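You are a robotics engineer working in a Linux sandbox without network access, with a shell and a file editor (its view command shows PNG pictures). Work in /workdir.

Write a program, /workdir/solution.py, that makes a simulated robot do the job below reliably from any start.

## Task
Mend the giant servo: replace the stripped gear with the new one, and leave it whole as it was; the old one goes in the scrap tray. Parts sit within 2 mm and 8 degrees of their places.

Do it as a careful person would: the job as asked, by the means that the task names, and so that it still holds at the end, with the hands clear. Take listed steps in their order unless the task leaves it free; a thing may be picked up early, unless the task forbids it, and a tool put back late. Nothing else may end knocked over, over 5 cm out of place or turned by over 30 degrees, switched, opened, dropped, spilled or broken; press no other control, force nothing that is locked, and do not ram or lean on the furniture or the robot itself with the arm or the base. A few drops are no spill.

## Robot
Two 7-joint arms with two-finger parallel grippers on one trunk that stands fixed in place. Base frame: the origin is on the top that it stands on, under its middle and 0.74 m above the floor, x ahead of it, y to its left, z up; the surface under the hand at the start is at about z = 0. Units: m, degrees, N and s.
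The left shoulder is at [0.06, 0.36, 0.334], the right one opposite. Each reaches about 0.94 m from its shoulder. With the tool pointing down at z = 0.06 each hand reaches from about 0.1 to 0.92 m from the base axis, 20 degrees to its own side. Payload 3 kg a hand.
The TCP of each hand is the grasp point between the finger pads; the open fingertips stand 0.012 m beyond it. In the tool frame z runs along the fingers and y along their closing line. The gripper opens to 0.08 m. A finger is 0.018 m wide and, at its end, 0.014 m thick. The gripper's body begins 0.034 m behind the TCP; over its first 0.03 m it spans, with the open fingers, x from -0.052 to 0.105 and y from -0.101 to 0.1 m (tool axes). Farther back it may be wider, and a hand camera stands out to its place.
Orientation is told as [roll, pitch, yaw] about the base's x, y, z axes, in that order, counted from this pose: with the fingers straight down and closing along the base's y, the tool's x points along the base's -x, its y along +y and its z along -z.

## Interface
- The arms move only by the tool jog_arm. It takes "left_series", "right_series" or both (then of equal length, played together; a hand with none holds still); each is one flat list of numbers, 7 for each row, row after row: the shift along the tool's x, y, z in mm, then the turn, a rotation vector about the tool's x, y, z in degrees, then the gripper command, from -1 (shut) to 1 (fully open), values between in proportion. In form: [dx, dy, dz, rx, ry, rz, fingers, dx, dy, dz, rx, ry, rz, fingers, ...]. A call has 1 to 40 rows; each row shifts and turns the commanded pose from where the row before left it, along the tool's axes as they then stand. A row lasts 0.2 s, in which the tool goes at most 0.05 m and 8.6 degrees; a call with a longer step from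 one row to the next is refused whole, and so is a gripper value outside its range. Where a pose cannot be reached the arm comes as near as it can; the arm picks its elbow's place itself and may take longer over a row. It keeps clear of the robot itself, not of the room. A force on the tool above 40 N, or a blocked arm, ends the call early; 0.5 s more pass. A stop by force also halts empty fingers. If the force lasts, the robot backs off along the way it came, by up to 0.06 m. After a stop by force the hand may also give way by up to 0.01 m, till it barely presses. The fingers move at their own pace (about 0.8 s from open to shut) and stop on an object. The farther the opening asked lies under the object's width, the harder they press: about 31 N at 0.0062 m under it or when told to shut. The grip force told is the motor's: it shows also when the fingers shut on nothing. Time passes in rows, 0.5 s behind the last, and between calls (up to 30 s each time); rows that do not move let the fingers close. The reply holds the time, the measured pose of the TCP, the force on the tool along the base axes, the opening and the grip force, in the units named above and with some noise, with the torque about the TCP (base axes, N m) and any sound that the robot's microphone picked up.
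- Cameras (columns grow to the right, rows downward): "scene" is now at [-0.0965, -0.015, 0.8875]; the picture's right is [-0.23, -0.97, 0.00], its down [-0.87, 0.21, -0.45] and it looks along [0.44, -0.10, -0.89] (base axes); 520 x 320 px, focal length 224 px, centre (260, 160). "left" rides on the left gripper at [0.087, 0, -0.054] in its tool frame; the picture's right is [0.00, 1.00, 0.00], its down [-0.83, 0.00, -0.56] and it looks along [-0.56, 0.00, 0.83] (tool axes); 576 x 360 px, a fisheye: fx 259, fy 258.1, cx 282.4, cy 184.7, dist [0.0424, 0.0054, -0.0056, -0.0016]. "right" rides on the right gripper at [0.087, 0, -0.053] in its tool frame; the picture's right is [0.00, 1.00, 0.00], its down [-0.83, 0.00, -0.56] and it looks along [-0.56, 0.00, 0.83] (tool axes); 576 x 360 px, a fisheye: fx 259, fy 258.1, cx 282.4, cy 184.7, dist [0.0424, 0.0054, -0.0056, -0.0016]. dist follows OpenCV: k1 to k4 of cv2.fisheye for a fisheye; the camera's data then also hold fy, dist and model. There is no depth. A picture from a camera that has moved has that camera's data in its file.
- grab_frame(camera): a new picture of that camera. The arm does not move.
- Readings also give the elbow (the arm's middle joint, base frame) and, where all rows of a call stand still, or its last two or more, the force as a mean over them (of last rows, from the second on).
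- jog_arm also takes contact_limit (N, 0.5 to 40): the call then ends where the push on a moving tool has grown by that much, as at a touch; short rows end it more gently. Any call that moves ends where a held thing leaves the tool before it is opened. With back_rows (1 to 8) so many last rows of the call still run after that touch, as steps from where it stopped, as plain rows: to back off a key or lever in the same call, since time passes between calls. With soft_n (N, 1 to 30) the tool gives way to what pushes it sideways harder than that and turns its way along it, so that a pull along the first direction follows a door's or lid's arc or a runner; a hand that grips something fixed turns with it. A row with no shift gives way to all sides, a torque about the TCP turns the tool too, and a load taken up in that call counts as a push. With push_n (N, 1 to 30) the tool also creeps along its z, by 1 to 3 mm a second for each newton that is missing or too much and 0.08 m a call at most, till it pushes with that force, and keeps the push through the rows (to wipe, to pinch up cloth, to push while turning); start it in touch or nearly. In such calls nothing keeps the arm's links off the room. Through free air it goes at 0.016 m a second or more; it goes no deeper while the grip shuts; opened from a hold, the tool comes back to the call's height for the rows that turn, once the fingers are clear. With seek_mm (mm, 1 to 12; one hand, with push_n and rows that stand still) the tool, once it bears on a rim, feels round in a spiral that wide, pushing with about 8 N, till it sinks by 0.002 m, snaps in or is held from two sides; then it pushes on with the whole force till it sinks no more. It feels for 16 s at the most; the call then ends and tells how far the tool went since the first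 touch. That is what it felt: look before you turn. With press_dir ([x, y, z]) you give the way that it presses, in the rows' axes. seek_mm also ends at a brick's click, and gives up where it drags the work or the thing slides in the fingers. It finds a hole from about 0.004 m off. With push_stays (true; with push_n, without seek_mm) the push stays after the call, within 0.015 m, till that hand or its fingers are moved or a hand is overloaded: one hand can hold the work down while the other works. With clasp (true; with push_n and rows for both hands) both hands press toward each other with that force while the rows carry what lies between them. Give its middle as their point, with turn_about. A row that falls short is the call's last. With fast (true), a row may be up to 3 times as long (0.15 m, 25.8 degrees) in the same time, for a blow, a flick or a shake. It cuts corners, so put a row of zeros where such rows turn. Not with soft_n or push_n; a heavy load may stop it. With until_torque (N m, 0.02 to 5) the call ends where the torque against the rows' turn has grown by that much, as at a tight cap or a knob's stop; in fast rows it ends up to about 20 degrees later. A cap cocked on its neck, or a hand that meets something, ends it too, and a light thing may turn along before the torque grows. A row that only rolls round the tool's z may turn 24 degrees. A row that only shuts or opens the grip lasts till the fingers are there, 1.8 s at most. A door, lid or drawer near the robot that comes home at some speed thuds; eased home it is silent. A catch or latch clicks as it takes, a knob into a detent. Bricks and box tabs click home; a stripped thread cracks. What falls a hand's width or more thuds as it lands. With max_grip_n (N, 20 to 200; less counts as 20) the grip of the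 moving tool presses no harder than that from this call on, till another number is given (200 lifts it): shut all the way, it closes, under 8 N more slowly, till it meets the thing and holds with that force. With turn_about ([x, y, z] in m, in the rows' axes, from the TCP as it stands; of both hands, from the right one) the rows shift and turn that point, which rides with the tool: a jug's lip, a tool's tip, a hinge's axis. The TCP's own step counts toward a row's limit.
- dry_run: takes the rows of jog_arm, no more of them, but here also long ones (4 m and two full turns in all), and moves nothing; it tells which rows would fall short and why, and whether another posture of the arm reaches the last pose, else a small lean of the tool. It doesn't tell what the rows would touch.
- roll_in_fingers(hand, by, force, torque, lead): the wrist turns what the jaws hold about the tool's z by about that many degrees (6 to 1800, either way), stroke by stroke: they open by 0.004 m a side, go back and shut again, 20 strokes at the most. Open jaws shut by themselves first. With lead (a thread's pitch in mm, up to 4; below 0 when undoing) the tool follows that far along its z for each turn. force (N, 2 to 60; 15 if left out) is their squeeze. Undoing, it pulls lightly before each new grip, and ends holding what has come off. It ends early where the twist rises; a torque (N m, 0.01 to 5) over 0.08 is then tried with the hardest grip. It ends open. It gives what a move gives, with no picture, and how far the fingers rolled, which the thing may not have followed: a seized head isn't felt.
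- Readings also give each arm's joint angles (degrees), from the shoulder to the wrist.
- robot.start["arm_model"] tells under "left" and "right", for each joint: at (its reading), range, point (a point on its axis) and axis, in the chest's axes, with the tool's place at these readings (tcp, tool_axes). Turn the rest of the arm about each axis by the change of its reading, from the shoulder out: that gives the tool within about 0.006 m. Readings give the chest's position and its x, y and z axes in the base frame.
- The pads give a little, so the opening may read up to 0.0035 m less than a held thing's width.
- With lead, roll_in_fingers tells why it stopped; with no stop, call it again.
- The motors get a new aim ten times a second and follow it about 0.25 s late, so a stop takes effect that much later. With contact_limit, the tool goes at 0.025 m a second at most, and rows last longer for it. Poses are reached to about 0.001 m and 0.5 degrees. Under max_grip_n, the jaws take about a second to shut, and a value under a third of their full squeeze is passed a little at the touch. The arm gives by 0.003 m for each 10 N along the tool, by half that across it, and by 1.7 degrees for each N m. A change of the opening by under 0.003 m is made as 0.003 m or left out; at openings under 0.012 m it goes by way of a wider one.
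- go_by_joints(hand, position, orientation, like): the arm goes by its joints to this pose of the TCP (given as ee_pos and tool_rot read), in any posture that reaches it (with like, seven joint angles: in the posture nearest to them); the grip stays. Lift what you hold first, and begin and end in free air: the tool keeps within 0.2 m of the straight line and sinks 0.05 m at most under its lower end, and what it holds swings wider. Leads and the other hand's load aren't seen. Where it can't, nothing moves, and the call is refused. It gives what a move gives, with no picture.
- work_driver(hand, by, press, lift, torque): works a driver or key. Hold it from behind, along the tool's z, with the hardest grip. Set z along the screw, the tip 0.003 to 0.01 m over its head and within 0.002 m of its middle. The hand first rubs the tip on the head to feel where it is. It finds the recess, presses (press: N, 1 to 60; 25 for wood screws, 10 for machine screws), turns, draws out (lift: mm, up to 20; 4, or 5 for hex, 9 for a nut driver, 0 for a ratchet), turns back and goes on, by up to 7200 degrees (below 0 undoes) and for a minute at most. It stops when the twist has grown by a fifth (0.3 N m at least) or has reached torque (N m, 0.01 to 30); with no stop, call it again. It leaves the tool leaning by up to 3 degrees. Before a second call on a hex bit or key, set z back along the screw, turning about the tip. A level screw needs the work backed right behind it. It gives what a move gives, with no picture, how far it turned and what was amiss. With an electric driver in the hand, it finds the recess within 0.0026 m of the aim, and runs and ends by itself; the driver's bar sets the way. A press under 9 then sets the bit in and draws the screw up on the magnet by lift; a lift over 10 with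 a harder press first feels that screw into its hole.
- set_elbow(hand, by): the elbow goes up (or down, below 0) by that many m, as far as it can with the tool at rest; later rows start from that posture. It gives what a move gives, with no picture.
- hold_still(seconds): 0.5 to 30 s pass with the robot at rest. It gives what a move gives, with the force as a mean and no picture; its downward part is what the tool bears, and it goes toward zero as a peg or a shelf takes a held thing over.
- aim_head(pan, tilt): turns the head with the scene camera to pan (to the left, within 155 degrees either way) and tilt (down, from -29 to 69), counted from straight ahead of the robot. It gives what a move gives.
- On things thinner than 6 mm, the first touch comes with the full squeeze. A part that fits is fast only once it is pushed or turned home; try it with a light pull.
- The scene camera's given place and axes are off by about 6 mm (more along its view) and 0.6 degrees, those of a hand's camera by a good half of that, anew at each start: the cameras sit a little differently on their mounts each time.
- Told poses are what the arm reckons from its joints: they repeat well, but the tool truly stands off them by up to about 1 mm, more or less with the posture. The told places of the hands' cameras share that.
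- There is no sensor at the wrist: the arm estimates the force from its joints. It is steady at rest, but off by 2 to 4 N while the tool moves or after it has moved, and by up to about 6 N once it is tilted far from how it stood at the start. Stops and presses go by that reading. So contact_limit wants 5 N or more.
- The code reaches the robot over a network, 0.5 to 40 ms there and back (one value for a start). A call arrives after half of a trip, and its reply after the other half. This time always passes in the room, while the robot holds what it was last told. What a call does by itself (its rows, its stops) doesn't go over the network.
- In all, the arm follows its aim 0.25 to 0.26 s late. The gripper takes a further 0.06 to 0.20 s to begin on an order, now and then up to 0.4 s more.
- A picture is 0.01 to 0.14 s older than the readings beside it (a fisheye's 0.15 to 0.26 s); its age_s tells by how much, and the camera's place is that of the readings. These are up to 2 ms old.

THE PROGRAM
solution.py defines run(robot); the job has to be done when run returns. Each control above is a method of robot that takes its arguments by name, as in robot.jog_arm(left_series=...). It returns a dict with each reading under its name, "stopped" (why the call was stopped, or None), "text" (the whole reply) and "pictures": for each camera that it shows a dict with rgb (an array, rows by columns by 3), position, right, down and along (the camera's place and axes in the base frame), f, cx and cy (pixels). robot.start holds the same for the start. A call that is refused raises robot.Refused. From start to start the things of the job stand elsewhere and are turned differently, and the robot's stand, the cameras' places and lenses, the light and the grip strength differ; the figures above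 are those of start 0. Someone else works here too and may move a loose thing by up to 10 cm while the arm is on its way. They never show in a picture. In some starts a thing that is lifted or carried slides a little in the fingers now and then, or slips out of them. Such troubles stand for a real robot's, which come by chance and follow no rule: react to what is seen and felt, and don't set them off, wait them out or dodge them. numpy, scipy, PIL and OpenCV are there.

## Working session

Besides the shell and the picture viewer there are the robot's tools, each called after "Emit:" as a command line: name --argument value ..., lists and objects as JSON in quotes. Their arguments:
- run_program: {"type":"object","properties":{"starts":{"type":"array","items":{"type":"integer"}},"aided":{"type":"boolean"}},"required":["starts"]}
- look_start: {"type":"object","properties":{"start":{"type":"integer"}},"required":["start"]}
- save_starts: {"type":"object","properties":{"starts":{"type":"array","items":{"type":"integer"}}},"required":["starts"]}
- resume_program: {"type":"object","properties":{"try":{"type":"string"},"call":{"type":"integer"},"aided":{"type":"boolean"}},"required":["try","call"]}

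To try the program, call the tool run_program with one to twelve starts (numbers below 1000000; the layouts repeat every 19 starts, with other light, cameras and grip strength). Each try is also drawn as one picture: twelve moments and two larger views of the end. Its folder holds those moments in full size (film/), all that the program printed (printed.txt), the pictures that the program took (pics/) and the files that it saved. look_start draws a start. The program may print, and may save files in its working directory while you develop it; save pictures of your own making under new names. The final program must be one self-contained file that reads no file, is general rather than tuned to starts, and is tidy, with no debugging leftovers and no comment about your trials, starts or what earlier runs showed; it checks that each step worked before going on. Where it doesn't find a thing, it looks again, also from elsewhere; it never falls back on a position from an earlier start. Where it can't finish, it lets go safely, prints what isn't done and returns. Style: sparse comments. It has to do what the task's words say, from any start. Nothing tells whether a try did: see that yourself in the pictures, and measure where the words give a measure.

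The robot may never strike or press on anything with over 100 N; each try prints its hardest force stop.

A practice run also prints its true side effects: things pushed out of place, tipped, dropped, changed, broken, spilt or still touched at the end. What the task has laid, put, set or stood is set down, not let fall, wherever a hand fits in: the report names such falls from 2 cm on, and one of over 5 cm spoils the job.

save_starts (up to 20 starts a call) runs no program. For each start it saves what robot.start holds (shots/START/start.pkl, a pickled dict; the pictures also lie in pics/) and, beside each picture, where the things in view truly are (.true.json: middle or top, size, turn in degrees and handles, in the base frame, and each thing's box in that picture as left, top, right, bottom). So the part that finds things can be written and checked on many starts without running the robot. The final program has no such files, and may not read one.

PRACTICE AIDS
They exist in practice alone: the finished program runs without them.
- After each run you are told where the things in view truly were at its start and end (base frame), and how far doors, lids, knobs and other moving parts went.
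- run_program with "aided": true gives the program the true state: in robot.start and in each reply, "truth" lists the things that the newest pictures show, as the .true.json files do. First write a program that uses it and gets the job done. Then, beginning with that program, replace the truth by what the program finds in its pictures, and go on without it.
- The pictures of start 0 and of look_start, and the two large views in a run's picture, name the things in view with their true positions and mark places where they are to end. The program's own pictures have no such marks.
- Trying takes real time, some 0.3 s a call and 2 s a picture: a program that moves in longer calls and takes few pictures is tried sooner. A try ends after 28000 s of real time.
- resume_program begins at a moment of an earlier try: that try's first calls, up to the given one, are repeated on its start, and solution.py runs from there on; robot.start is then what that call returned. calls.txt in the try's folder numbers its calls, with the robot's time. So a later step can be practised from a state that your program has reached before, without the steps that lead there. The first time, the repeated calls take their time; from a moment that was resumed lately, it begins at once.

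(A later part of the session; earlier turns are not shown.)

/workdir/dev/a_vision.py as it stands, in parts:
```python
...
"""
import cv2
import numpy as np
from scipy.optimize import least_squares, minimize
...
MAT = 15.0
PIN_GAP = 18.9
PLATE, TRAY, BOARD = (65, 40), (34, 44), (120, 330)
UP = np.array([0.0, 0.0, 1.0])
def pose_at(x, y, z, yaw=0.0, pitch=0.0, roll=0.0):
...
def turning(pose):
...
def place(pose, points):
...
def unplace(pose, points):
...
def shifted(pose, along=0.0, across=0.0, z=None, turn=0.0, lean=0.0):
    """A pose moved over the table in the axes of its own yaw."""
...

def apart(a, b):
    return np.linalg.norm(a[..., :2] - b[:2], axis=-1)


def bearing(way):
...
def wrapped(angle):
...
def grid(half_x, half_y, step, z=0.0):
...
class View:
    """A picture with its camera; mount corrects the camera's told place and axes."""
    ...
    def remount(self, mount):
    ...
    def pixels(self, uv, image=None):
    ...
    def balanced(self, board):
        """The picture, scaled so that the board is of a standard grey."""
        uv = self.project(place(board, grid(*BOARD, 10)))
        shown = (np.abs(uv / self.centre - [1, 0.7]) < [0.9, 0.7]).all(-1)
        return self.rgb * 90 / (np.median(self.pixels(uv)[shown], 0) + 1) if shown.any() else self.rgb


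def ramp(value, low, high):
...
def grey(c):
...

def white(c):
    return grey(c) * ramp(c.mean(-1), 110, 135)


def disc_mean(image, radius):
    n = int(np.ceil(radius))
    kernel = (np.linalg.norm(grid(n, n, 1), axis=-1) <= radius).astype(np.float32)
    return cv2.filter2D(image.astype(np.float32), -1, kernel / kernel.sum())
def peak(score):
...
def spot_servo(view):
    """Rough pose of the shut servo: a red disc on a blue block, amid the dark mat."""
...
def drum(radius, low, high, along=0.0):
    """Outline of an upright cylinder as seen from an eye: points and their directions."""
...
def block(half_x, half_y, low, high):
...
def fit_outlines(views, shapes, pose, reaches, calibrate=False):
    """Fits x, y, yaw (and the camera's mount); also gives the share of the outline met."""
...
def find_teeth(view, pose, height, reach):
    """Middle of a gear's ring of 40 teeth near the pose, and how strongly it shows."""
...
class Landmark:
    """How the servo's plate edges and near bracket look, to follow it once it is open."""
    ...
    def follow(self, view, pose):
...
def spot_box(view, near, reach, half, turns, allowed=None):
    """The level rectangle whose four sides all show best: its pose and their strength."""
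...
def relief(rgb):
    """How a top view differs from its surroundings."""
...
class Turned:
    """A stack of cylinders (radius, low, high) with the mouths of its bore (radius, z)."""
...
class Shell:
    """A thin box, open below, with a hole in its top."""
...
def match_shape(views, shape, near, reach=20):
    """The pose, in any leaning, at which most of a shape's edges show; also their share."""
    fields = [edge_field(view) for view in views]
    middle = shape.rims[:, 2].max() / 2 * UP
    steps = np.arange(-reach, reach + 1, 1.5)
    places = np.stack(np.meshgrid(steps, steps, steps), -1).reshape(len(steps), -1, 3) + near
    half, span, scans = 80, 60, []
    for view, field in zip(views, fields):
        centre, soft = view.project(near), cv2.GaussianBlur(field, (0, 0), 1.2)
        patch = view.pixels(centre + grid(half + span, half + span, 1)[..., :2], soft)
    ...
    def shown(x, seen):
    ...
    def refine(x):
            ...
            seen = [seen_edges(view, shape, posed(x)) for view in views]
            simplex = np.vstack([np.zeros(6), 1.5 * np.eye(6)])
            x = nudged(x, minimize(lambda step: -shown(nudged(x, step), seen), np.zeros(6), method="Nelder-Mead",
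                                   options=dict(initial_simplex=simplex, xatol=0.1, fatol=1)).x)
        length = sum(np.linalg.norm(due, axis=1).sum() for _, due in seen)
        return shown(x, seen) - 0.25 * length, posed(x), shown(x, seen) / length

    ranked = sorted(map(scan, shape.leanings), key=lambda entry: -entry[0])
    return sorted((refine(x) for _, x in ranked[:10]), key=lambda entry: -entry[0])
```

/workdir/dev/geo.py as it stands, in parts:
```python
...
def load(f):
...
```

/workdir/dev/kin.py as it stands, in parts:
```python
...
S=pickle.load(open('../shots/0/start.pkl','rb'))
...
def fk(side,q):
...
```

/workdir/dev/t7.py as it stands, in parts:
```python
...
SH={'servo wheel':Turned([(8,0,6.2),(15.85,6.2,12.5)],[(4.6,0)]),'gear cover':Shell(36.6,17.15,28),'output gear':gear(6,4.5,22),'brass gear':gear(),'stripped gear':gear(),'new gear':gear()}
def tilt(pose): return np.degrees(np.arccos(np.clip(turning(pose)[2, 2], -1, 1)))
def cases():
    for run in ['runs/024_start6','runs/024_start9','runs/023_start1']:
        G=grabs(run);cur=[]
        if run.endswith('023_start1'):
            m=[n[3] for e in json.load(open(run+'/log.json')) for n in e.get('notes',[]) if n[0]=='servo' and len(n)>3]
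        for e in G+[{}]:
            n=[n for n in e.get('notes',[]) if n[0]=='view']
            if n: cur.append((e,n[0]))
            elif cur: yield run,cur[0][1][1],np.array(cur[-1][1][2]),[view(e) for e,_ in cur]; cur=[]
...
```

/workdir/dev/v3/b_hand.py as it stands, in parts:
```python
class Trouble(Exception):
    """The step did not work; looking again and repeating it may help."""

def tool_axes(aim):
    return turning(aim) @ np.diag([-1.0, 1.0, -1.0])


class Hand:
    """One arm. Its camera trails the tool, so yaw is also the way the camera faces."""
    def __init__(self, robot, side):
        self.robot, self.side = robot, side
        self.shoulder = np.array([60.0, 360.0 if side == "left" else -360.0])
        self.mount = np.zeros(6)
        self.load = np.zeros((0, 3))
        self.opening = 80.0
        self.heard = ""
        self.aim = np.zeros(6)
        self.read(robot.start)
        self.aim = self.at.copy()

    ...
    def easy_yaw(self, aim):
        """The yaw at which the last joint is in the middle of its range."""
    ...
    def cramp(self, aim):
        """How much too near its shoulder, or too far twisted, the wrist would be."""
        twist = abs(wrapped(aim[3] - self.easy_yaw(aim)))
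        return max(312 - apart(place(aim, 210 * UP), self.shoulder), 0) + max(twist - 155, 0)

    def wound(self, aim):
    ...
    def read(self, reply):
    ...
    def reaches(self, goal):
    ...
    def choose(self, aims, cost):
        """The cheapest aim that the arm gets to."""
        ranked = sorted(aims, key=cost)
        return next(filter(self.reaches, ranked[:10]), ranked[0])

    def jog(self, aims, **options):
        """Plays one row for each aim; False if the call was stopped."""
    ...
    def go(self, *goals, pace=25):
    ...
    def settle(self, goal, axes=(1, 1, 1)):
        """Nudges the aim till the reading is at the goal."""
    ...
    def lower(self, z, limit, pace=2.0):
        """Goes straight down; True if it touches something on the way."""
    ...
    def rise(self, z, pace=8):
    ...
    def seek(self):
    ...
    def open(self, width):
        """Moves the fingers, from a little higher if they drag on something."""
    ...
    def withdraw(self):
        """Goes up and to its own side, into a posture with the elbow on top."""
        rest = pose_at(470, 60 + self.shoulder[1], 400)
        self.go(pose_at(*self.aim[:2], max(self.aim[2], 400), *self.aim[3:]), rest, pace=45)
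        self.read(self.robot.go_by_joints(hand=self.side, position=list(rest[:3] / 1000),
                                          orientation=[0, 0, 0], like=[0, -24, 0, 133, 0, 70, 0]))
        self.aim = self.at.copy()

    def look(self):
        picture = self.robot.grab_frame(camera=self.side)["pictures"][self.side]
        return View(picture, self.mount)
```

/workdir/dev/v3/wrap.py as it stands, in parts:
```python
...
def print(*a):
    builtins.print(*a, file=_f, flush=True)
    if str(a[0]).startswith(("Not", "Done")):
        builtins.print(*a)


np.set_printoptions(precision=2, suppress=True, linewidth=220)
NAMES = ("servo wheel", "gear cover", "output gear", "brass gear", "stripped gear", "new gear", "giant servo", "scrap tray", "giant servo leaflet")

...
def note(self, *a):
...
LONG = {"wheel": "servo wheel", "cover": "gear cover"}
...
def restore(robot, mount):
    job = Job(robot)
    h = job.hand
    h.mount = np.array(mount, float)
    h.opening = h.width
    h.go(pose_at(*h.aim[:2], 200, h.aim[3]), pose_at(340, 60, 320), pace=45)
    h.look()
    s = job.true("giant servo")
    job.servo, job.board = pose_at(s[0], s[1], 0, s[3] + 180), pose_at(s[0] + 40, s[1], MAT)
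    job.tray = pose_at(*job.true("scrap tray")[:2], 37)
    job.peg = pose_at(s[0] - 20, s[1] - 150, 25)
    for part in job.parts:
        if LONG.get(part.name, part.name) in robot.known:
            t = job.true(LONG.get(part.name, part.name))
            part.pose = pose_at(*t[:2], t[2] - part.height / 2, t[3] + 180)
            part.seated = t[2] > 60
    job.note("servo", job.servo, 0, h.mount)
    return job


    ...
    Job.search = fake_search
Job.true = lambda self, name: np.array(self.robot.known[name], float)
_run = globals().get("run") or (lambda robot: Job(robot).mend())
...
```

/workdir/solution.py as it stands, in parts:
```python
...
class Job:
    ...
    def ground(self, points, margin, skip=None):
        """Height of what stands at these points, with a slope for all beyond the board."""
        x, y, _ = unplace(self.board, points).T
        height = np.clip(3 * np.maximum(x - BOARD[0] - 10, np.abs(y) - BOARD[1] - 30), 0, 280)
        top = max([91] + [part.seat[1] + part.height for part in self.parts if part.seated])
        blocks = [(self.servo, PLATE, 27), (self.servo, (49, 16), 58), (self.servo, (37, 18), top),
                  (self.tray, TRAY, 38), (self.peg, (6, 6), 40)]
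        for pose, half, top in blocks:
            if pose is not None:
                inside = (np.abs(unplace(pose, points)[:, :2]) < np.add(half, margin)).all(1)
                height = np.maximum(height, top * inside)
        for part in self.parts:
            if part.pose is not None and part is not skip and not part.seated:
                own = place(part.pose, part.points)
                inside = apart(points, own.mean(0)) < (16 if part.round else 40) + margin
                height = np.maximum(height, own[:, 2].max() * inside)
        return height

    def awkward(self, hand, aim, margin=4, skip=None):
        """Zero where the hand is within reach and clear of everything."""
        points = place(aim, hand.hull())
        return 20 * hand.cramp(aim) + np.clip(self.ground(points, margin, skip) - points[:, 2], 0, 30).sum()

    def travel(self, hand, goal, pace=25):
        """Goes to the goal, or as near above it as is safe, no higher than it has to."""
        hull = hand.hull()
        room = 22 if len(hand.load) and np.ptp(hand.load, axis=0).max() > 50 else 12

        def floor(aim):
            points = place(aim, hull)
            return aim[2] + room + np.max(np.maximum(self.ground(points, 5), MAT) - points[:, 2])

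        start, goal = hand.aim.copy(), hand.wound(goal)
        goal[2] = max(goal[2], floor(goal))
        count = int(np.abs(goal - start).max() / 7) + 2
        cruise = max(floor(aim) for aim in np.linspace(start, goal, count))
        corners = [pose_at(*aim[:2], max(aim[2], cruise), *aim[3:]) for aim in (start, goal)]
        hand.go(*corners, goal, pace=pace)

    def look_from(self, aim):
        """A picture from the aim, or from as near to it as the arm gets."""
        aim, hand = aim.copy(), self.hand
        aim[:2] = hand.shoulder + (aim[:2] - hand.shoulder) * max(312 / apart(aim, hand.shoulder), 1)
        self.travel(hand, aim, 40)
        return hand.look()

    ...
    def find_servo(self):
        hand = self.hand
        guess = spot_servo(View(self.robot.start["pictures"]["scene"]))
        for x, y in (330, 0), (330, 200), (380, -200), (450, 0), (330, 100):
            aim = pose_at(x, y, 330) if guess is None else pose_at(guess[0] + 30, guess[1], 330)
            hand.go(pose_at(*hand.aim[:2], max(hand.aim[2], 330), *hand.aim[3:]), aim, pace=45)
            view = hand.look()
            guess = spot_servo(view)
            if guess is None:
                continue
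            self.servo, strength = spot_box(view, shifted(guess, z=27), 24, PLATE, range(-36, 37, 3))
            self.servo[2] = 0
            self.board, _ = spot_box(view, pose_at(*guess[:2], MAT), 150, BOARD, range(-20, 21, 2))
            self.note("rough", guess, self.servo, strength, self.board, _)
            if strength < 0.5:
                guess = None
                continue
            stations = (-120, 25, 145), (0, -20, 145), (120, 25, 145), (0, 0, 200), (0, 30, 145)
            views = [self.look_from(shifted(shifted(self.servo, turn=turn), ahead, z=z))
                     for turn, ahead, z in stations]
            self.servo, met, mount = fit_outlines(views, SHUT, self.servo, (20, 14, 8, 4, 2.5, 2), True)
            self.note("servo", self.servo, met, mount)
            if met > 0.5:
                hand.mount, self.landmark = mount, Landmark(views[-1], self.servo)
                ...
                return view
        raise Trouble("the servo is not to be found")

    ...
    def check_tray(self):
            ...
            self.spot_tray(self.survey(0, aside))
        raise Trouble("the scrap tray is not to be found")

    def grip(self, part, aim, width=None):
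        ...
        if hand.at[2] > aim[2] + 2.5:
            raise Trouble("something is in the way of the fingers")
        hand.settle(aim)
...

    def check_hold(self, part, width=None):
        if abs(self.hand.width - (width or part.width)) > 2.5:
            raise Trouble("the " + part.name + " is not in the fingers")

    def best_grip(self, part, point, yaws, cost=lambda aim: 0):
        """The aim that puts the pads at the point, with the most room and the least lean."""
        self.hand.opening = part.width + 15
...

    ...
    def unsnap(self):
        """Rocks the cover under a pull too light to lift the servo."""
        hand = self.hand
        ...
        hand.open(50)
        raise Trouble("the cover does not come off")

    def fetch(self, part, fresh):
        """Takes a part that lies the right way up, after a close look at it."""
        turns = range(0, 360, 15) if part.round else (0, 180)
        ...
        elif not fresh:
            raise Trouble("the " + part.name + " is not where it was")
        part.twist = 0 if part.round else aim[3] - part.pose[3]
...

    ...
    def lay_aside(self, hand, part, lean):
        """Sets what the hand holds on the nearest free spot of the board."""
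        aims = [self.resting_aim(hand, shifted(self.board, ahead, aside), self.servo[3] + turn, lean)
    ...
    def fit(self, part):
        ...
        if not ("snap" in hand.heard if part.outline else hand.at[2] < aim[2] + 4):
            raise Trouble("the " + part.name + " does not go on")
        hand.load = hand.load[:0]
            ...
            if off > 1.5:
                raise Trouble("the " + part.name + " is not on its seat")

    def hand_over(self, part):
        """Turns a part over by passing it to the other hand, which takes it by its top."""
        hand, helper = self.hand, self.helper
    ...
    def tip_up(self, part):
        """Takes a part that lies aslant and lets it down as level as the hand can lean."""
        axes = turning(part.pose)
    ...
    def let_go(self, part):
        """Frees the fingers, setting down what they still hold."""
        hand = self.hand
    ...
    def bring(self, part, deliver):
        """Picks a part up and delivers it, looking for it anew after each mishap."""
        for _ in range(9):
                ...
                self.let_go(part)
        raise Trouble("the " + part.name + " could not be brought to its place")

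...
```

View /tmp/m1.png

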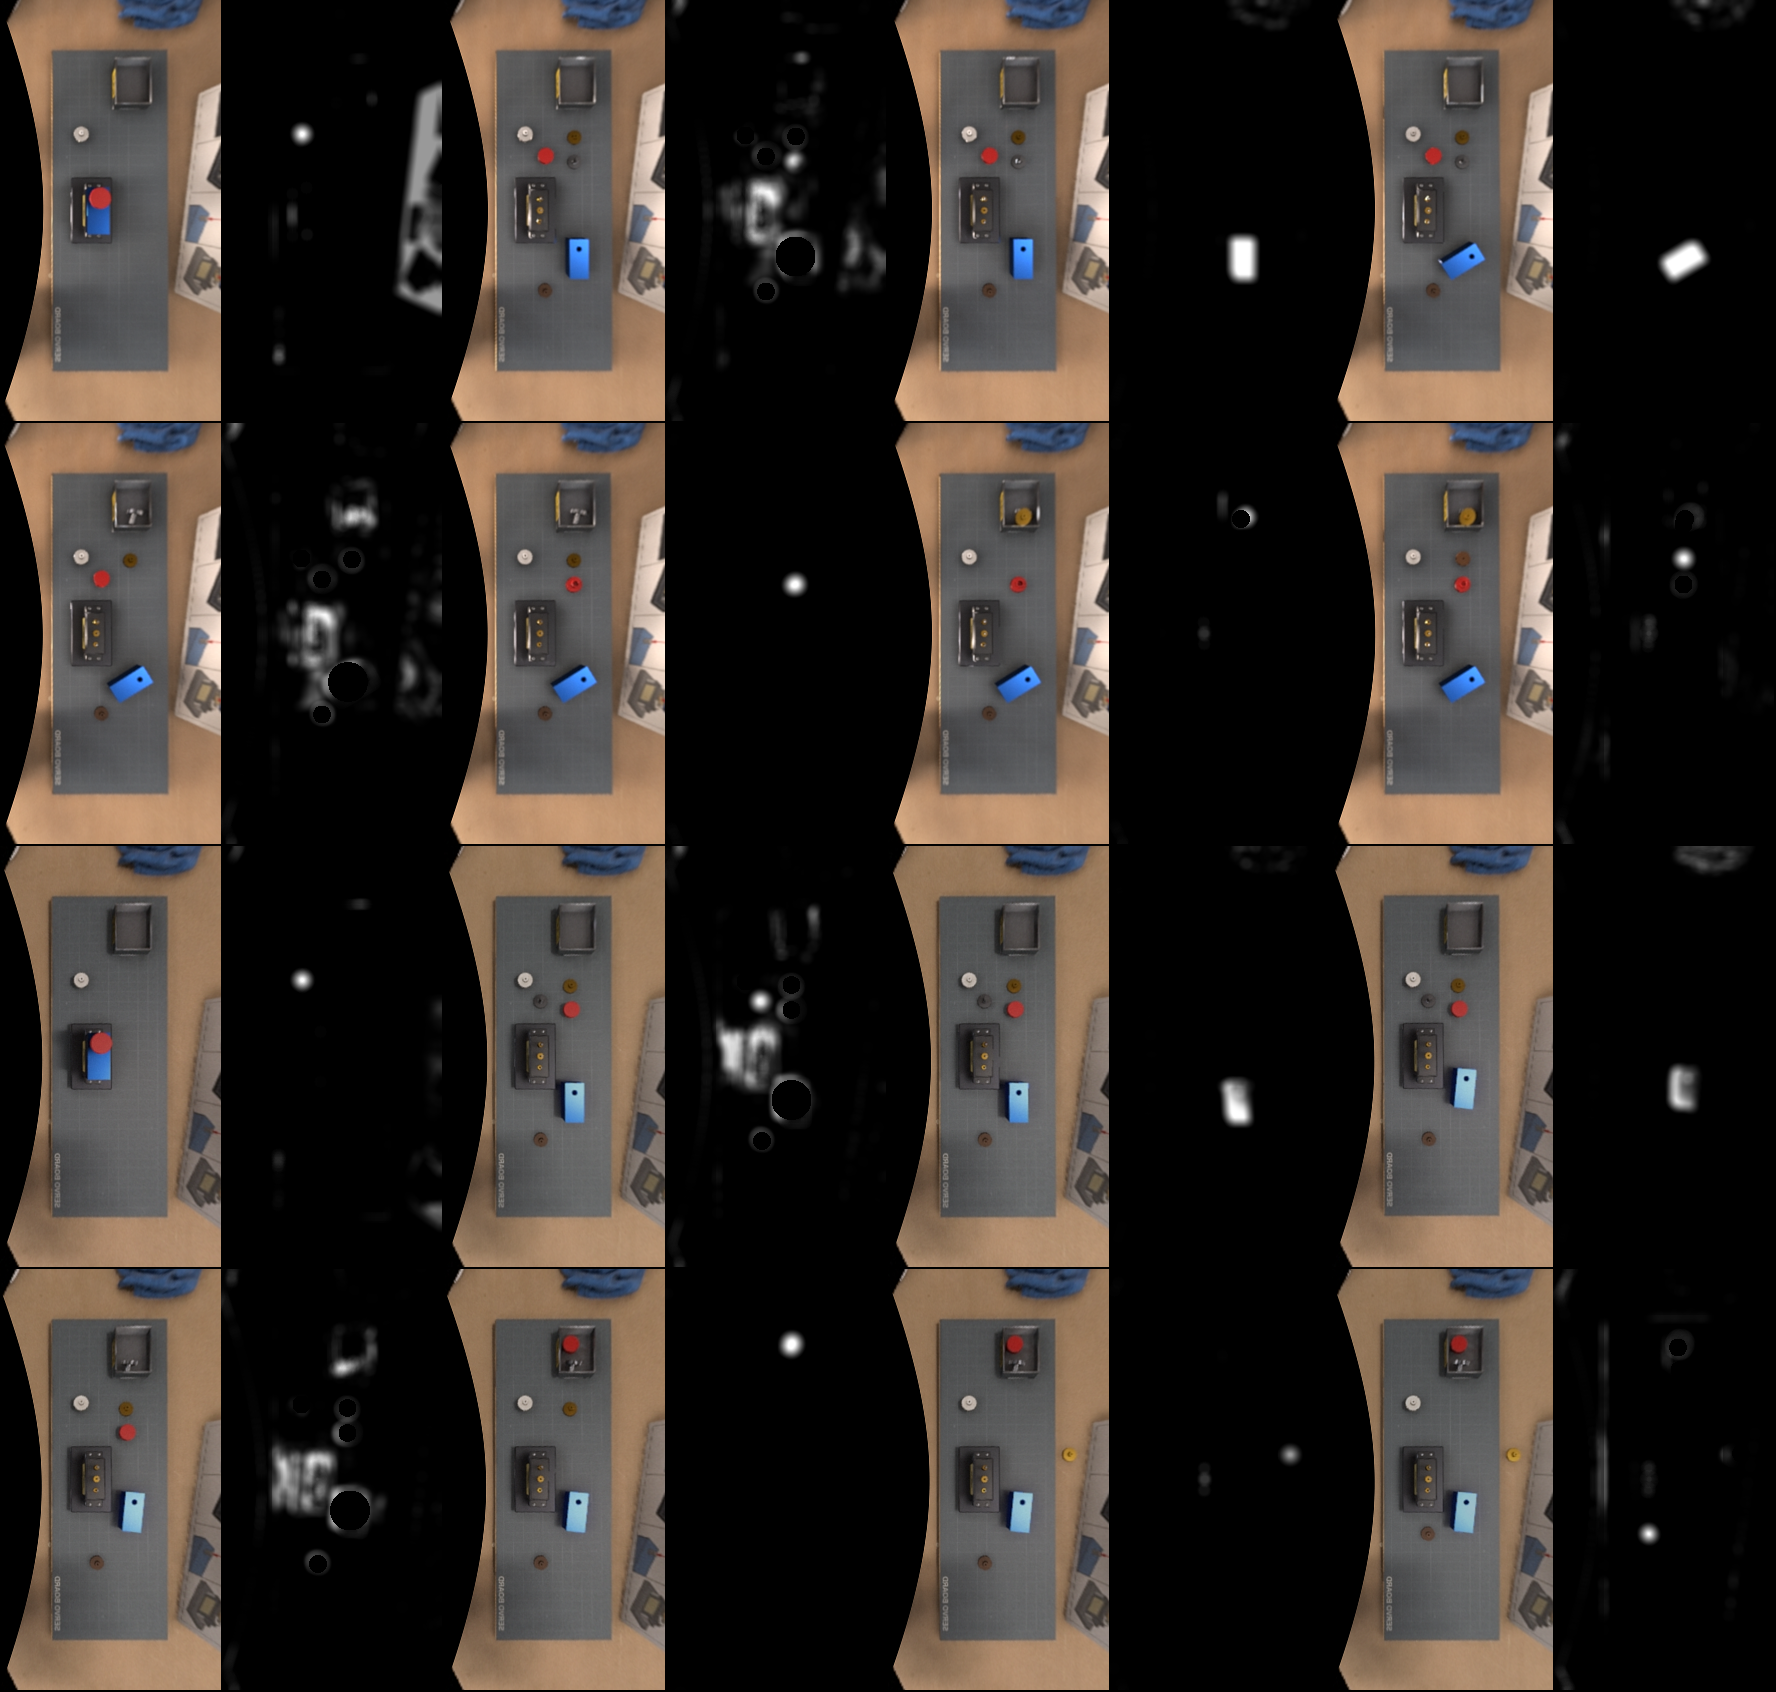

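```bash
cd /workdir/dev; python3 - <<'E'
from kin import *
m=S['arm_model']['right']
np.set_printoptions(precision=3,suppress=True)
P=np.array(m['point']);print(P,m['tcp'],m['range'])
A=np.array(m['axis'])
print(A)
# max wrist distance
best=0
for q4 in range(0,60,2):
    p,R=fk('right',[0,60,0,q4,0,60,0]);w=p-R[:,2]*0.21
    print(q4,np.linalg.norm(w-[0.06,-0.36,0.334]).round(3),end='; ')
E
grep -h "      D" ../runs/024_start*/dev.txt | head -5
```

```text
[[ 0.06  -0.36   0.   ]
 [ 0.06  -0.36   0.   ]
 [-0.043 -0.361  0.299]
 [ 0.035 -0.353  0.326]
 [ 0.409 -0.326  0.208]
 [ 0.409 -0.326  0.208]
 [ 0.496 -0.32   0.101]] [0.4961, -0.3204, 0.0009] [[-164.0, 164.0], [-99.0, 99.0], [-164.0, 164.0], [6.0, 174.0], [-164.0, 164.0], [-33.0, 179.0], [-209.0, 119.0]]
[[ 0.     0.     1.   ]
 [-0.006  1.     0.   ]
 [-0.326 -0.002  0.946]
 [-0.081  0.996 -0.026]
 [ 0.868  0.058 -0.493]
 [-0.067  0.998 -0.001]
 [-0.001 -0.001 -1.   ]]
0 0.776; 2 0.78; 4 0.783; 6 0.786; 8 0.789; 10 0.791; 12 0.793; 14 0.795; 16 0.797; 18 0.799; 20 0.8; 22 0.801; 24 0.802; 26 0.803; 28 0.803; 30 0.803; 32 0.803; 34 0.803; 36 0.802; 38 0.801; 40 0.8; 42 0.799; 44 0.798; 46 0.796; 48 0.794; 50 0.792; 52 0.789; 54 0.787; 56 0.784; 58 0.781;       D right hand would fall short: row 5, 6, 7 (row 5: the arm is stretched; short by 0.012 m and 19.0 degrees; no clear posture reaches the last 
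      D right hand would fall short: row 4, 5, 6, 7 (row 4: the arm is stretched; short by 0.003 m and 3.0 degrees; no clear posture reaches the las
      D right hand would fall short: row 4, 5, 6, 7 (row 4: the arm is stretched; short by 0.005 m and 5.0 degrees; no clear posture reaches the las
      D right hand would fall short: row 5, 6, 7 (row 5: the arm is stretched; short by 0.002 m and 6.0 degrees; no clear posture reaches the last p
      D right hand would fall short: row 5, 6, 7 (row 5: the arm is stretched; short by 0.006 m and 11.0 degrees; no clear posture reaches the last 
```

```bash
cd /workdir; python3 - <<'E'
s=open('dev/a_vision.py').read()
s=s.replace("    return sorted((refine(x) for _, x in ranked[:10]), key=lambda entry: -entry[0])","    return max((refine(x) for _, x in ranked[:10]), key=lambda entry: entry[0])")
s=s.replace('''    """The pose, in any leaning, at which most of a shape's edges show; also their share."""''','''    """Merit, pose and share of the edges shown, for the shape's best fit in any leaning."""''')
s=s.replace('''def apart(a, b):''','''def tilt(pose):
    return np.degrees(np.arccos(np.clip(turning(pose)[2, 2], -1, 1)))


def within(pose, half, points):
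    return (np.abs(unplace(pose, points)[..., :2]) < half).all(-1)


def apart(a, b):''')
s=s.replace('''def white(c):
    return grey(c) * ramp(c.mean(-1), 110, 135)
''','''def white(c):
    return grey(c) * ramp(c.mean(-1), 110, 135)


def steel(c):
    return grey(c) - 0.6 * white(c)
''')
open('dev/a_vision.py','w').write(s)

s=open('dev/b_hand.py').read()
s=s.replace('''def tool_axes''','''class Hopeless(Exception):
    """Repeating the step will not help."""


def tool_axes''')
s=s.replace('''        """How much too near its shoulder, or too far twisted, the wrist would be."""
        twist = abs(wrapped(aim[3] - self.easy_yaw(aim)))
        return max(312 - apart(place(aim, 210 * UP), self.shoulder), 0) + max(twist - 155, 0)
''','''        """How much too near, too far or too twisted the wrist would be."""
        reach = apart(place(aim, 210 * UP), self.shoulder)
        twist = abs(wrapped(aim[3] - self.easy_yaw(aim)))
        return max(312 - reach, reach - 750, 0) + max(twist - 155, 0)
''')
s=s.replace('''        ranked = sorted(aims, key=cost)
        return next(filter(self.reaches, ranked[:10]), ranked[0])
''','''        for aim in sorted(aims, key=cost)[:20]:
            if self.reaches(aim):
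                return aim
        raise Trouble("a place is out of reach")
''')
open('dev/b_hand.py','w').write(s)
E
cat > dev/c_job.py <<'E'


class Part:
    """A part of the servo. Its pose is that of the middle of its underside; None if not known."""

    def __init__(self, name, seat, shape, colour, width, grip, waist, outline=None):
        self.name, self.seat, self.shape, self.colour = name, seat, shape, colour
        self.width, self.grip, self.waist, self.outline = width, grip, waist, outline
        self.points = shape.rims[::3, :3]
        self.height = self.points[:, 2].max()
        self.round = isinstance(shape, Turned)
        self.seated = True
        self.pose = self.last_seen = self.hold = None
        self.twist = 0.0

    def middle(self, pose):
        return place(pose, self.height / 2 * UP)

    def measure(self, view, pose):
        """Its exact pose near the given one in a close view, and whether it surely shows."""
        if self.outline:
            found, met, _ = fit_outlines([view], [(self.outline, self.colour)], pose, (12, 6, 3, 2))
            sure = met > 0.4
        else:
            found, strength = find_teeth(view, pose, 2 * self.waist, 8)
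            met, sure = strength, strength > 9.5
        print("    measure", self.name, found - pose, round(float(met), 2))
        return pose_at(*found[:3], pose[3] if self.round else found[3]), sure


def gear(name, seat, colour):
    shape = Turned([(14.2, 0, 5), (5.8, 5, 10)], [(1.5, 0), (1.5, 10)])
    return Part(name, seat, shape, colour, 26.4, 13.2, 2.5)


SHUT = [(drum(15.85, 107.2, 113.0, -PIN_GAP), red), (block(36.6, 17.15, 69.4, 97.0), blue)]
LEANS = (0, 10, -10, 20, -20, 30)


class Job:
    def __init__(self, robot):
        self.robot = robot
        self.hand, self.helper = Hand(robot, "right"), Hand(robot, "left")
        self.wheel = Part("wheel", (-PIN_GAP, 101), Turned([(8, 0, 6.2), (15.85, 6.2, 12.5)], [(4.6, 0)]),
                          red, 30.8, 14, 9.3, drum(15.85, 6.2, 12.0))
        self.cover = Part("cover", (0, 69), Shell(36.6, 17.15, 28),
                          blue, 34.6, 18, 14, block(36.6, 17.15, 0.4, 28.0))
        self.output = Part("output gear", (-PIN_GAP, 85), Turned([(14.2, 0, 6), (4.5, 6, 22)], [(1.5, 0)]),
                           steel, 26.4, 13.2, 3)
        self.brass = gear("brass gear", (0, 79), yellow)
        self.old = gear("stripped gear", (PIN_GAP, 74), brown)
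        self.new = gear("new gear", (PIN_GAP, 74), white)
        self.new.seated = False
        self.parts = [self.wheel, self.cover, self.output, self.brass, self.old, self.new]
        self.board = self.servo = self.tray = self.landmark = self.first_sight = None
        self.fixtures, self.blocked = [], []

    def seat(self, part):
        return shifted(self.servo, part.seat[0], z=part.seat[1])

    def in_tray(self, part):
        middle = part.middle(part.pose)
        return within(self.tray, np.subtract(TRAY, 3), middle) and middle[2] < 38

    def ground(self, points, margin, skip=None):
        """Height of what stands at these points, with a slope for all beyond the board."""
        x, y, _ = unplace(self.board, points).T
        height = np.clip(3 * np.maximum(x - BOARD[0] - 10, np.abs(y) - BOARD[1] - 30), 0, 280)
        top = max([91] + [part.seat[1] + part.height for part in self.parts if part.seated])
        blocks = [(self.board, BOARD, MAT), (self.servo, PLATE, 27), (self.servo, (49, 16), 58),
                  (self.servo, (37, 18), top), *self.fixtures]
        for pose, half, top in blocks:
            height = np.maximum(height, top * within(pose, np.add(half, margin), points))
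        if self.tray is not None:
            hollow = within(self.tray, np.subtract(TRAY, margin), points)
            height = np.maximum(height, (38 - 19 * hollow) * within(self.tray, np.add(TRAY, margin), points))
        for part in self.parts:
            if part.pose is not None and part is not skip and not part.seated:
                inside = apart(points, part.middle(part.pose)) < (16 if part.round else 40) + margin
                height = np.maximum(height, place(part.pose, part.points)[:, 2].max() * inside)
        return height

    def awkward(self, hand, aim, margin=4, skip=None):
        """Zero where the hand is within reach and clear of everything."""
        points = place(aim, hand.hull())
        clash = np.clip(self.ground(points, margin, skip) - points[:, 2], 0, 30).sum()
        repeats = sum(apart(aim, old) < 25 and abs(wrapped(aim[3] - old[3])) < 25 for old in self.blocked)
        return clash + 20 * hand.cramp(aim) + 100 * repeats

    def travel(self, hand, goal, pace=25):
        """Goes to the goal, or as near above it as is safe, no higher than it has to."""
        hull = hand.hull()
        room = 22 if len(hand.load) and np.ptp(hand.load, axis=0).max() > 50 else 12

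        def floor(aim):
            points = place(aim, hull)
            return aim[2] + room + np.max(self.ground(points, 5) - points[:, 2])

        start, goal = hand.aim.copy(), hand.wound(goal)
        goal[2] = max(goal[2], floor(goal))
        count = int(np.abs(goal - start).max() / 7) + 2
        cruise = max(floor(aim) for aim in np.linspace(start, goal, count))
        corners = [pose_at(*aim[:2], max(aim[2], cruise), *aim[3:]) for aim in (start, goal)]
        hand.go(*corners, goal, pace=pace)

    def look_from(self, aim):
        """A picture from the aim, or from as near to it as the arm gets."""
        aim, hand = aim.copy(), self.hand
        reach = apart(aim, hand.shoulder)
        aim[:2] = hand.shoulder + (aim[:2] - hand.shoulder) * np.clip(reach, 312, 730) / reach
        self.travel(hand, aim, 40)
        return hand.look()

    def survey(self, ahead=0, aside=0):
        return self.look_from(shifted(self.board, ahead - 10, aside, z=320))

    def find_servo(self):
        """Finds servo, board and tray, and learns how the hand's camera sits."""
        hand = self.hand
        guess = spot_servo(View(self.robot.start["pictures"]["scene"]))
        for x, y in (330, 0), (330, 200), (380, -200), (450, 0), (330, 100):
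            aim = pose_at(x, y, 330) if guess is None else pose_at(guess[0] + 30, guess[1], 330)
            hand.go(pose_at(*hand.aim[:2], max(hand.aim[2], 330), *hand.aim[3:]), aim, pace=45)
            view = hand.look()
            guess = spot_servo(view)
            if guess is None:
                continue
            self.servo, strength = spot_box(view, shifted(guess, z=27), 24, PLATE, range(-36, 37, 3))
            self.servo[2] = 0
            self.board, _ = spot_box(view, pose_at(*guess[:2], MAT), 150, BOARD, range(-20, 21, 2))
            self.note("rough", guess, self.servo, strength, self.board, _)
            if strength < 0.5:
                guess = None
                continue
            stations = (-120, 25, 145), (0, -20, 145), (120, 25, 145), (0, 0, 200), (0, 30, 145)
            views = [self.look_from(shifted(shifted(self.servo, turn=turn), ahead, z=z))
                     for turn, ahead, z in stations]
            self.servo, met, mount = fit_outlines(views, SHUT, self.servo, (20, 14, 8, 4, 2.5, 2), True)
            self.note("servo", self.servo, met, mount)
            if met > 0.5:
                hand.mount, self.landmark = mount, Landmark(views[-1], self.servo)
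                view.remount(mount)
                return self.spot_tray(view)
        raise Hopeless("the servo is not to be found")

    def check_servo(self):
        for _ in range(3):
            view = self.look_from(shifted(self.servo, 30, z=145))
            pose, match = self.landmark.follow(view, self.servo)
            self.note("servo", pose, match)
            if match > 0.55:
                self.servo = pose
                return view
            plate = shifted(self.servo, z=27)
            self.servo = shifted(spot_box(self.survey(), plate, 120, PLATE, range(-60, 61, 3))[0], z=0)
        raise Hopeless("the servo is not to be found")

    def spot_tray(self, view):
        def allowed(points):
            return within(self.board, BOARD, points) & (apart(points, self.servo) > 75)

        self.tray, _ = spot_box(view, shifted(self.board, z=37), 320, TRAY, range(-90, 90, 10), allowed)

    def check_tray(self):
        for aside in (0, -150, 150):
            view = self.look_from(pose_at(self.tray[0] + 50, self.tray[1], 150))
            self.tray, strength = spot_box(view, self.tray, 24, TRAY, range(-9, 10, 3))
            self.note("tray", self.tray, strength)
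            if strength > 0.5:
                return
            self.spot_tray(self.survey(0, aside))
        raise Hopeless("the scrap tray is not to be found")

    def leads(self, part, view):
        """Spots of a survey where something of the part's colour has turned up, best first."""
        points = place(self.board, grid(220, 420, 2, 7))
        rgb = view.at(points, view.balanced(self.board))
        sight = relief(rgb)
        odd = np.abs(sight).max(2)
        if self.first_sight is None:
            self.first_sight = sight
        elif part is not self.new:
            odd = np.minimum(odd, np.abs(sight - self.first_sight).max(2))
        likely = part.colour(rgb) * ramp(odd, 0.04, 0.2)
        score = disc_mean(likely, 6 if part.round else 10) * (0.6 + 0.4 * within(self.board, BOARD, points))
        score *= 1 - 0.4 * within(self.servo, np.add(PLATE, 15), points)
        if part.last_seen is not None:
            score *= 1 - ramp(apart(points, part.last_seen), 0, 1000)
        for other in self.parts:
            if other.pose is not None and not other.seated:
                score *= 1 - 0.6 * (apart(points, other.middle(other.pose)) < (24 if other.round else 48))
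        for _ in range(4):
            spot = points[peak(score)]
            self.note("lead", part.name, spot, score.max())
            if score.max() < 0.15:
                return
            size = 18 if part.round else 45
            yield np.average(points, (0, 1), likely * (apart(points, spot) < size) + 1e-12)
            score *= apart(points, spot) > size + 12

    def examine(self, part, spots):
        """Looks for the part at these spots from three sides; its pose if it is there."""
        hand, centre = self.hand, np.mean(spots, 0)
        above = shifted(self.board, *np.clip(unplace(self.board, centre)[:2], (-150, -330), (90, 330)))
        views = [self.look_from(pose_at(*above[:2], centre[2] + 100, hand.easy_yaw(above) + turn))
                 for turn in (-120, 0, 120)]
        fits = [match_shape(views, part.shape, spot) for spot in spots]
        for _, pose, share in sorted(fits, key=lambda entry: -entry[0]):
            middle = part.middle(pose)
            inner = (0.7 * place(pose, part.points) + 0.3 * middle)[None]
            tint = np.mean([part.colour(view.at(inner, view.balanced(self.board))) for view in views])
            known = [other.middle(self.seat(other) if other.seated else other.pose)
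                     for other in self.parts if other.seated or other.pose is not None]
            self.note("examined", part.name, middle, tilt(pose), share, tint, self.true(part.name))
            if share > 0.45 and tint > 0.35 and all(np.linalg.norm(middle - at) > 4 for at in known):
                return self.rested(part, pose)
        return None

    def rested(self, part, pose):
        """The pose made level, and put down on the board or table, where it nearly is so."""
        middle, lean = part.middle(pose), tilt(pose)
        if not 10 < lean < 168:
            heading = self.servo[3] if part.round else bearing(turning(pose)[:, 0])
            pose = pose_at(0, 0, 0, heading, 0, 180 * (lean > 90))
            pose[:3] = middle - part.middle(pose)
        gap = place(pose, part.points)[:, 2].min() - MAT * within(self.board, BOARD, middle)
        return pose - pose_at(0, 0, gap * (gap < 2.5))

    def search(self, part):
        """Finds a part anew, wherever and however it lies."""
        self.hand.withdraw()
        for ahead, aside in (0, 0), (60, -200), (60, 200), (-60, 0):
            view = self.survey(ahead, aside)
            for spot in self.leads(part, view):
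                line = [spot + (view.eye - spot) * (z - spot[2]) / (view.eye[2] - spot[2]) for z in (57, 87, 112)]
                spots = [spot] + [point for point in line if within(self.servo, (65, 35), point)]
                part.pose = self.examine(part, spots)
                if part.pose is not None:
                    seat = self.seat(part)
                    part.seated = (np.linalg.norm(part.pose[:3] - seat[:3]) < 2.5 and tilt(part.pose) < 1
                                   and (part.round or abs(wrapped(part.pose[3] - seat[3])) < 5))
                    return
        raise Hopeless("the " + part.name + " is not to be found")

    def grip(self, part, aim, width=None):
        hand, width = self.hand, width or part.width
        hand.opening = width + 15
        self.travel(hand, aim)
        hand.settle(aim, (1, 1, 0))
        hand.lower(aim[2], 10, 3)
        if hand.at[2] > aim[2] + 2.5:
            self.blocked.append(aim)
            raise Trouble("something is in the way of the fingers")
        hand.settle(aim)
        hand.heard = ""
        hand.open(0)
        part.hold = unplace(hand.at, part.pose[:3]) * [1, 0, 1]
        hand.load = unplace(hand.at, place(part.pose, part.points))
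        part.pose = None
        self.note("gripped", hand.at, part.hold, hand.width, hand.force)
        self.check_hold(part, width)

    def check_hold(self, part, width=None):
        if abs(self.hand.width - (width or part.width)) > 2.5:
            raise Trouble("the " + part.name + " is not in the fingers")

    def best_grip(self, part, point, yaws, cost=lambda aim: 0):
        """The aim that puts the pads at the point, with the most room and the least lean."""
        self.hand.opening = part.width + 15
        aims = [shifted(pose_at(*point, yaw), 9 * np.sin(np.radians(lean)), lean=lean)
                + pose_at(0, 0, abs(lean) / 10) for yaw in yaws for lean in LEANS]
        return self.hand.choose(aims, lambda aim: self.awkward(self.hand, aim, skip=part) + cost(aim)
                                + abs(aim[4]) + abs(wrapped(aim[3] - self.servo[3])) / 20)

    def take_off(self, part):
        hand = self.hand
        self.check_servo()
        part.pose, part.twist = self.seat(part), 0.0
        self.grip(part, shifted(part.pose, z=part.pose[2] + part.grip))
        if part is self.cover:
            self.unsnap()
        part.seated = False
        hand.rise(hand.aim[2] + 16, 3)
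        self.check_hold(part)

    def unsnap(self):
        """Rocks the cover under a pull too light to lift the servo."""
        hand = self.hand
        base = pose_at(*hand.aim[:2], hand.at[2], *hand.aim[3:])
        for k in range(12):
            pull = 2.5 + 0.15 * k
            hand.jog([base + pose_at(0, 0, pull, roll=(0, 2.5, -2.5)[k % 3])])
            self.note("rock", k, hand.at - base, hand.force, hand.heard)
            if "pop" in hand.heard or k % 3 == 0 and hand.at[2] - base[2] > 0.8 * pull:
                return hand.go(base + pose_at(0, 0, pull))
        hand.go(base)
        raise Trouble("the cover does not come off")

    def fetch(self, part, fresh):
        """Takes a part that lies the right way up, after a close look at it."""
        turns = range(0, 360, 15) if part.round else (0, 180)
        yaws = np.add(turns, self.servo[3] if part.round else part.pose[3])
        aim = self.best_grip(part, place(part.pose, part.grip * UP), yaws)
        pose, sure = part.measure(self.look_from(shifted(aim, 62, z=part.pose[2] + 50)), part.pose)
        if sure:
            aim, part.pose = aim + pose - part.pose, pose
        elif not fresh:
            raise Trouble("the " + part.name + " is not where it was")
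        part.twist = 0.0 if part.round else aim[3] - part.pose[3]
        self.grip(part, aim)
        self.hand.rise(aim[2] + 14, 3)
        self.check_hold(part)

    def resting_aim(self, hand, spot, yaw, lean):
        aim = pose_at(*spot[:2], 0, yaw, lean)
        aim[2] = spot[2] - place(aim, hand.hull())[:, 2].min()
        return aim

    def set_down(self, hand, part, aim):
        """Lowers the part till it rests and lets go; gives the hand's pose at that moment."""
        self.travel(hand, aim)
        holding = hand.width
        touched = hand.lower(aim[2] - 6, 7)
        self.note("down", touched, hand.at - aim, hand.width)
        if min(holding, hand.width) < 3:
            raise Trouble("the " + part.name + " is not in the fingers")
        if hand.at[2] > aim[2] + 8 and not any(apart(aim, old) < 80 for old in self.blocked[-2:]):
            self.blocked.append(aim)
            raise Trouble("something is in the way of the " + part.name)
        hand.load = hand.load[:0]
        hand.open(hand.width + 10)
        part.last_seen = hand.at.copy()
        hand.rise(hand.aim[2] + 25)

    def lay_aside(self, hand, part, lean):
        """Sets what the hand holds on the nearest free spot of the board."""
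        turns = (0, 180) if abs(lean) < 35 else range(0, 360, 30)
        aims = [self.resting_aim(hand, shifted(self.board, ahead, aside), self.servo[3] + turn, lean)
                for ahead in (35, -25) for aside in range(-245, 246, 10) for turn in turns]
        aim = hand.choose(aims, lambda aim: 10 * self.awkward(hand, aim, 14) + apart(aim, hand.aim)
                          + abs(wrapped(aim[3] - hand.easy_yaw(aim))))
        self.set_down(hand, part, aim)

    def park(self, part):
        self.lay_aside(self.hand, part, self.hand.aim[4])
        at = part.last_seen
        part.pose = pose_at(*place(at, part.hold)[:2], MAT, at[3] - part.twist)

    def scrap(self, part):
        hand = self.hand
        aims = [self.resting_aim(hand, shifted(self.tray, z=19), self.tray[3] + turn, lean)
                for turn in (0, 180) for lean in LEANS]
        self.set_down(hand, part, hand.choose(aims, lambda aim: 20 * hand.cramp(aim) + abs(aim[4] - hand.aim[4])
                                              + abs(wrapped(aim[3])) / 5))
        self.check_tray()
        part.pose = self.examine(part, [place(self.tray, -12 * UP)])
        if part.pose is None or not self.in_tray(part):
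            raise Trouble("the " + part.name + " is not in the tray")

    def fit(self, part):
        """Puts the held part on its seat, feeling for it if need be, and presses snaps home."""
        hand = self.hand
        seat = self.seat(part)
        aim = pose_at(*seat[:3], seat[3] + part.twist, hand.aim[4])
        aim[:3] -= turning(aim) @ part.hold
        self.travel(hand, aim)
        hand.settle(aim, (1, 1, 0))
        self.check_hold(part)
        hand.heard = ""
        hand.lower(aim[2] - 3, 8, 2.5)
        for _ in range(3):
            self.note("insert", 0, hand.at - aim, hand.force)
            self.check_hold(part)
            stalled = hand.at[2]
            if stalled < aim[2] + 2.5:
                break
            hand.seek()
            if hand.at[2] > stalled - 1.5:
                break
        if part.outline:
            hand.lower(hand.at[2] - 14, 27, 1)
            self.note("press", hand.at - aim, hand.force, hand.heard)
        self.check_hold(part)
        if not ("snap" in hand.heard if part.outline else hand.at[2] < aim[2] + 4):
            raise Trouble("the " + part.name + " does not go on")
        hand.load = hand.load[:0]
        part.seated, part.last_seen = True, seat
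        hand.open(part.width + 12)
        hand.rise(hand.aim[2] + 20)
        view = self.check_servo()
        seat = self.seat(part)
        pose, sure = part.measure(view, seat)
        if apart(pose, seat) > 1.5 or part.outline and not sure:
            raise Trouble("the " + part.name + " is not on its seat")

    def hand_over(self, part):
        """Turns a part over by passing it to the other hand, which takes it by its top."""
        hand, helper = self.hand, self.helper
        depth, hold = min(12, part.height - 1.5), 11.5 if part.round else 28
        yaws = np.add(range(0, 360, 15) if part.round else (0, 180), part.pose[3])
        aim = self.best_grip(part, place(part.pose, (depth - 12) * UP), yaws, lambda aim: 1e4 * abs(aim[4]))
        self.grip(part, aim)
        hand.rise(aim[2] + 14, 3)
        self.travel(hand, pose_at(450, -120, 400))
        hand.go(pose_at(450, 50, 400, 0, 60, 90))
        self.check_hold(part)
        meeting = pose_at(*hand.at[:3], 0, -30 if part.round else 60, -90) + pose_at(0, hold + 12 - depth, 0)
        helper.opening = part.width + 16
        helper.go(pose_at(450, 300, 400), meeting + pose_at(0, 50, 0), pace=40)
        helper.settle(meeting, (1, 0, 1))
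        helper.go(meeting, pace=6)
        helper.settle(meeting)
        helper.open(0)
        self.note("both", hand.at, helper.at, hand.force, helper.force, hand.width, helper.width)
        if abs(helper.width - part.width) < 2.5:
            hand.load, helper.load = hand.load[:0], part.points - hold * UP
            hand.open(part.width + 16)
        else:
            helper.open(80)
        helper.go(meeting + pose_at(0, 50, 0), pace=10)
        helper.go(pose_at(450, 300, 400))
        hand.go(pose_at(450, -120, 400), pace=40)
        if not len(helper.load):
            raise Trouble("the other hand did not get the " + part.name)
        hand.withdraw()
        helper.go(pose_at(*self.board[:2], 300))
        self.lay_aside(helper, part, 0)
        helper.withdraw()

    def tip_up(self, part):
        """Takes a part that lies aslant and lets it down as level as the hand can lean."""
        axes = turning(part.pose)
        if part.round:
            side, width = np.cross(UP, axes[:, 2]), part.width
        else:
            side, width = (axes[:, 1], part.width) if abs(axes[2, 1]) < abs(axes[2, 0]) else (axes[:, 0], 73)
        heights = place(part.pose, part.points)[:, 2]
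        point = place(part.pose, part.waist * UP)
        point[2] = max(heights.min() + 13.5, heights.max() - 20, point[2] + 5 * part.round)
        up = axes[:, 2] * (1 if tilt(part.pose) < 140 else -1)

        def level_lean(aim):
            ahead, _, high = up @ turning(pose_at(*aim[:4]))
            return aim[4] + np.degrees(np.arctan2(-ahead, high))

        yaw = bearing(side)
        aim = self.best_grip(part, point, (yaw - 90, yaw + 90),
                             lambda aim: 3 * max(level_lean(aim) - 50, -20 - level_lean(aim), 0))
        self.note("tip", aim, level_lean(aim))
        self.grip(part, aim, width)
        self.hand.rise(aim[2] + 14, 3)
        self.lay_aside(self.hand, part, np.clip(level_lean(aim), -20, 50))

    def let_go(self, hand, part):
        """Frees the fingers, setting down what they still hold."""
        part.last_seen = hand.at.copy()
        for _ in range(3):
            if len(hand.load) and hand.width > 3 and not part.seated:
                hand.rise(hand.aim[2] + 16, 3)
                with suppress(Trouble):
                    self.lay_aside(hand, part, hand.aim[4])
        hand.load = hand.load[:0]
        hand.open(max(hand.width + 10, 45))
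        hand.rise(max(hand.aim[2] + 30, 130))

    def recover(self, part):
        if apart(self.helper.aim, self.helper.rest) > 5:
            self.let_go(self.helper, part)
            with suppress(Trouble):
                self.helper.withdraw()
        self.let_go(self.hand, part)
        part.pose, part.seated = None, False

    def bring(self, part, deliver):
        """Picks a part up and delivers it, looking for it anew after each mishap."""
        for _ in range(10):
            try:
                fresh = part.pose is None and not part.seated
                if fresh:
                    self.search(part)
                    if part is self.old and self.in_tray(part):
                        return
                if part.seated:
                    self.take_off(part)
                elif tilt(part.pose) < 1:
                    self.fetch(part, fresh)
                else:
                    (self.hand_over if tilt(part.pose) > 179 else self.tip_up)(part)
                    continue
                return deliver(part)
            except Trouble as trouble:
                print("Trying again:", trouble)
                self.note("SLIP", part.name, str(trouble), self.hand.at)
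                self.recover(part)
        raise Hopeless("the " + part.name + " could not be brought to its place")

    def mend(self):
        self.helper.withdraw()
        self.find_servo()
        self.search(self.new)
        self.fixtures.append((self.new.pose.copy(), (6, 6), self.new.pose[2] + 15))
        self.check_tray()
        for part in self.wheel, self.cover, self.output, self.brass:
            self.bring(part, self.park)
        self.bring(self.old, self.scrap)
        for part in self.new, self.brass, self.output, self.cover, self.wheel:
            self.bring(part, self.fit)


def run(robot):
    job = Job(robot)
    try:
        job.mend()
        print("Done: the servo is whole with the new gear in it, and the stripped gear is in the tray.")
    except (Trouble, Hopeless, robot.Refused) as trouble:
        print("Not done:", trouble)
    with suppress(Trouble, robot.Refused):
        job.hand.withdraw()
E
python3 - <<'E'
s=open('/workdir/dev/a_vision.py').read()
s=s.replace('import cv2\n','from contextlib import suppress\n\nimport cv2\n')
s=s.replace("return self.rgb * 90 / (np.median(self.pixels(uv)[shown], 0) + 1) if shown.any() else self.rgb","return self.rgb * 90 / (np.median(self.pixels(uv)[shown], 0) + 1) if shown.any() else self.rgb")
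open('/workdir/dev/a_vision.py','w').write(s)
s=open('/workdir/dev/b_hand.py').read()
s=s.replace('''        self.mount = np.zeros(6)
''','''        self.rest = pose_at(470, 60 + self.shoulder[1], 400)
        self.mount = np.zeros(6)
''')
s=s.replace('''        rest = pose_at(470, 60 + self.shoulder[1], 400)
        self.go(pose_at(*self.aim[:2], max(self.aim[2], 400), *self.aim[3:]), rest, pace=45)
        self.read(self.robot.go_by_joints(hand=self.side, position=list(rest[:3] / 1000),''','''        self.go(pose_at(*self.aim[:2], max(self.aim[2], 400), *self.aim[3:]), self.rest, pace=45)
        self.read(self.robot.go_by_joints(hand=self.side, position=list(self.rest[:3] / 1000),''')
open('/workdir/dev/b_hand.py','w').write(s)
s=open('/workdir/dev/wrap.py').read()
s=s.replace('''Job.true = lambda self, name: np.array(self.robot.known[name], float)''','''Job.true = lambda self, name: np.array(self.robot.known.get(LONG.get(name, name), []), float)''')
s=s.replace('''    job.peg = pose_at(s[0] - 20, s[1] - 150, 25)''','''    job.fixtures.append((pose_at(s[0] - 20, s[1] - 150, 25), (6, 6), 40))''')
s=s.replace('''startswith(("Not", "Done"))''','''startswith(("Not", "Done", "Trying", "Traceback"))''')
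open('/workdir/dev/wrap.py','w').write(s)
E
sh dev/mk.sh
```

```text
1238 ../solution.py
```

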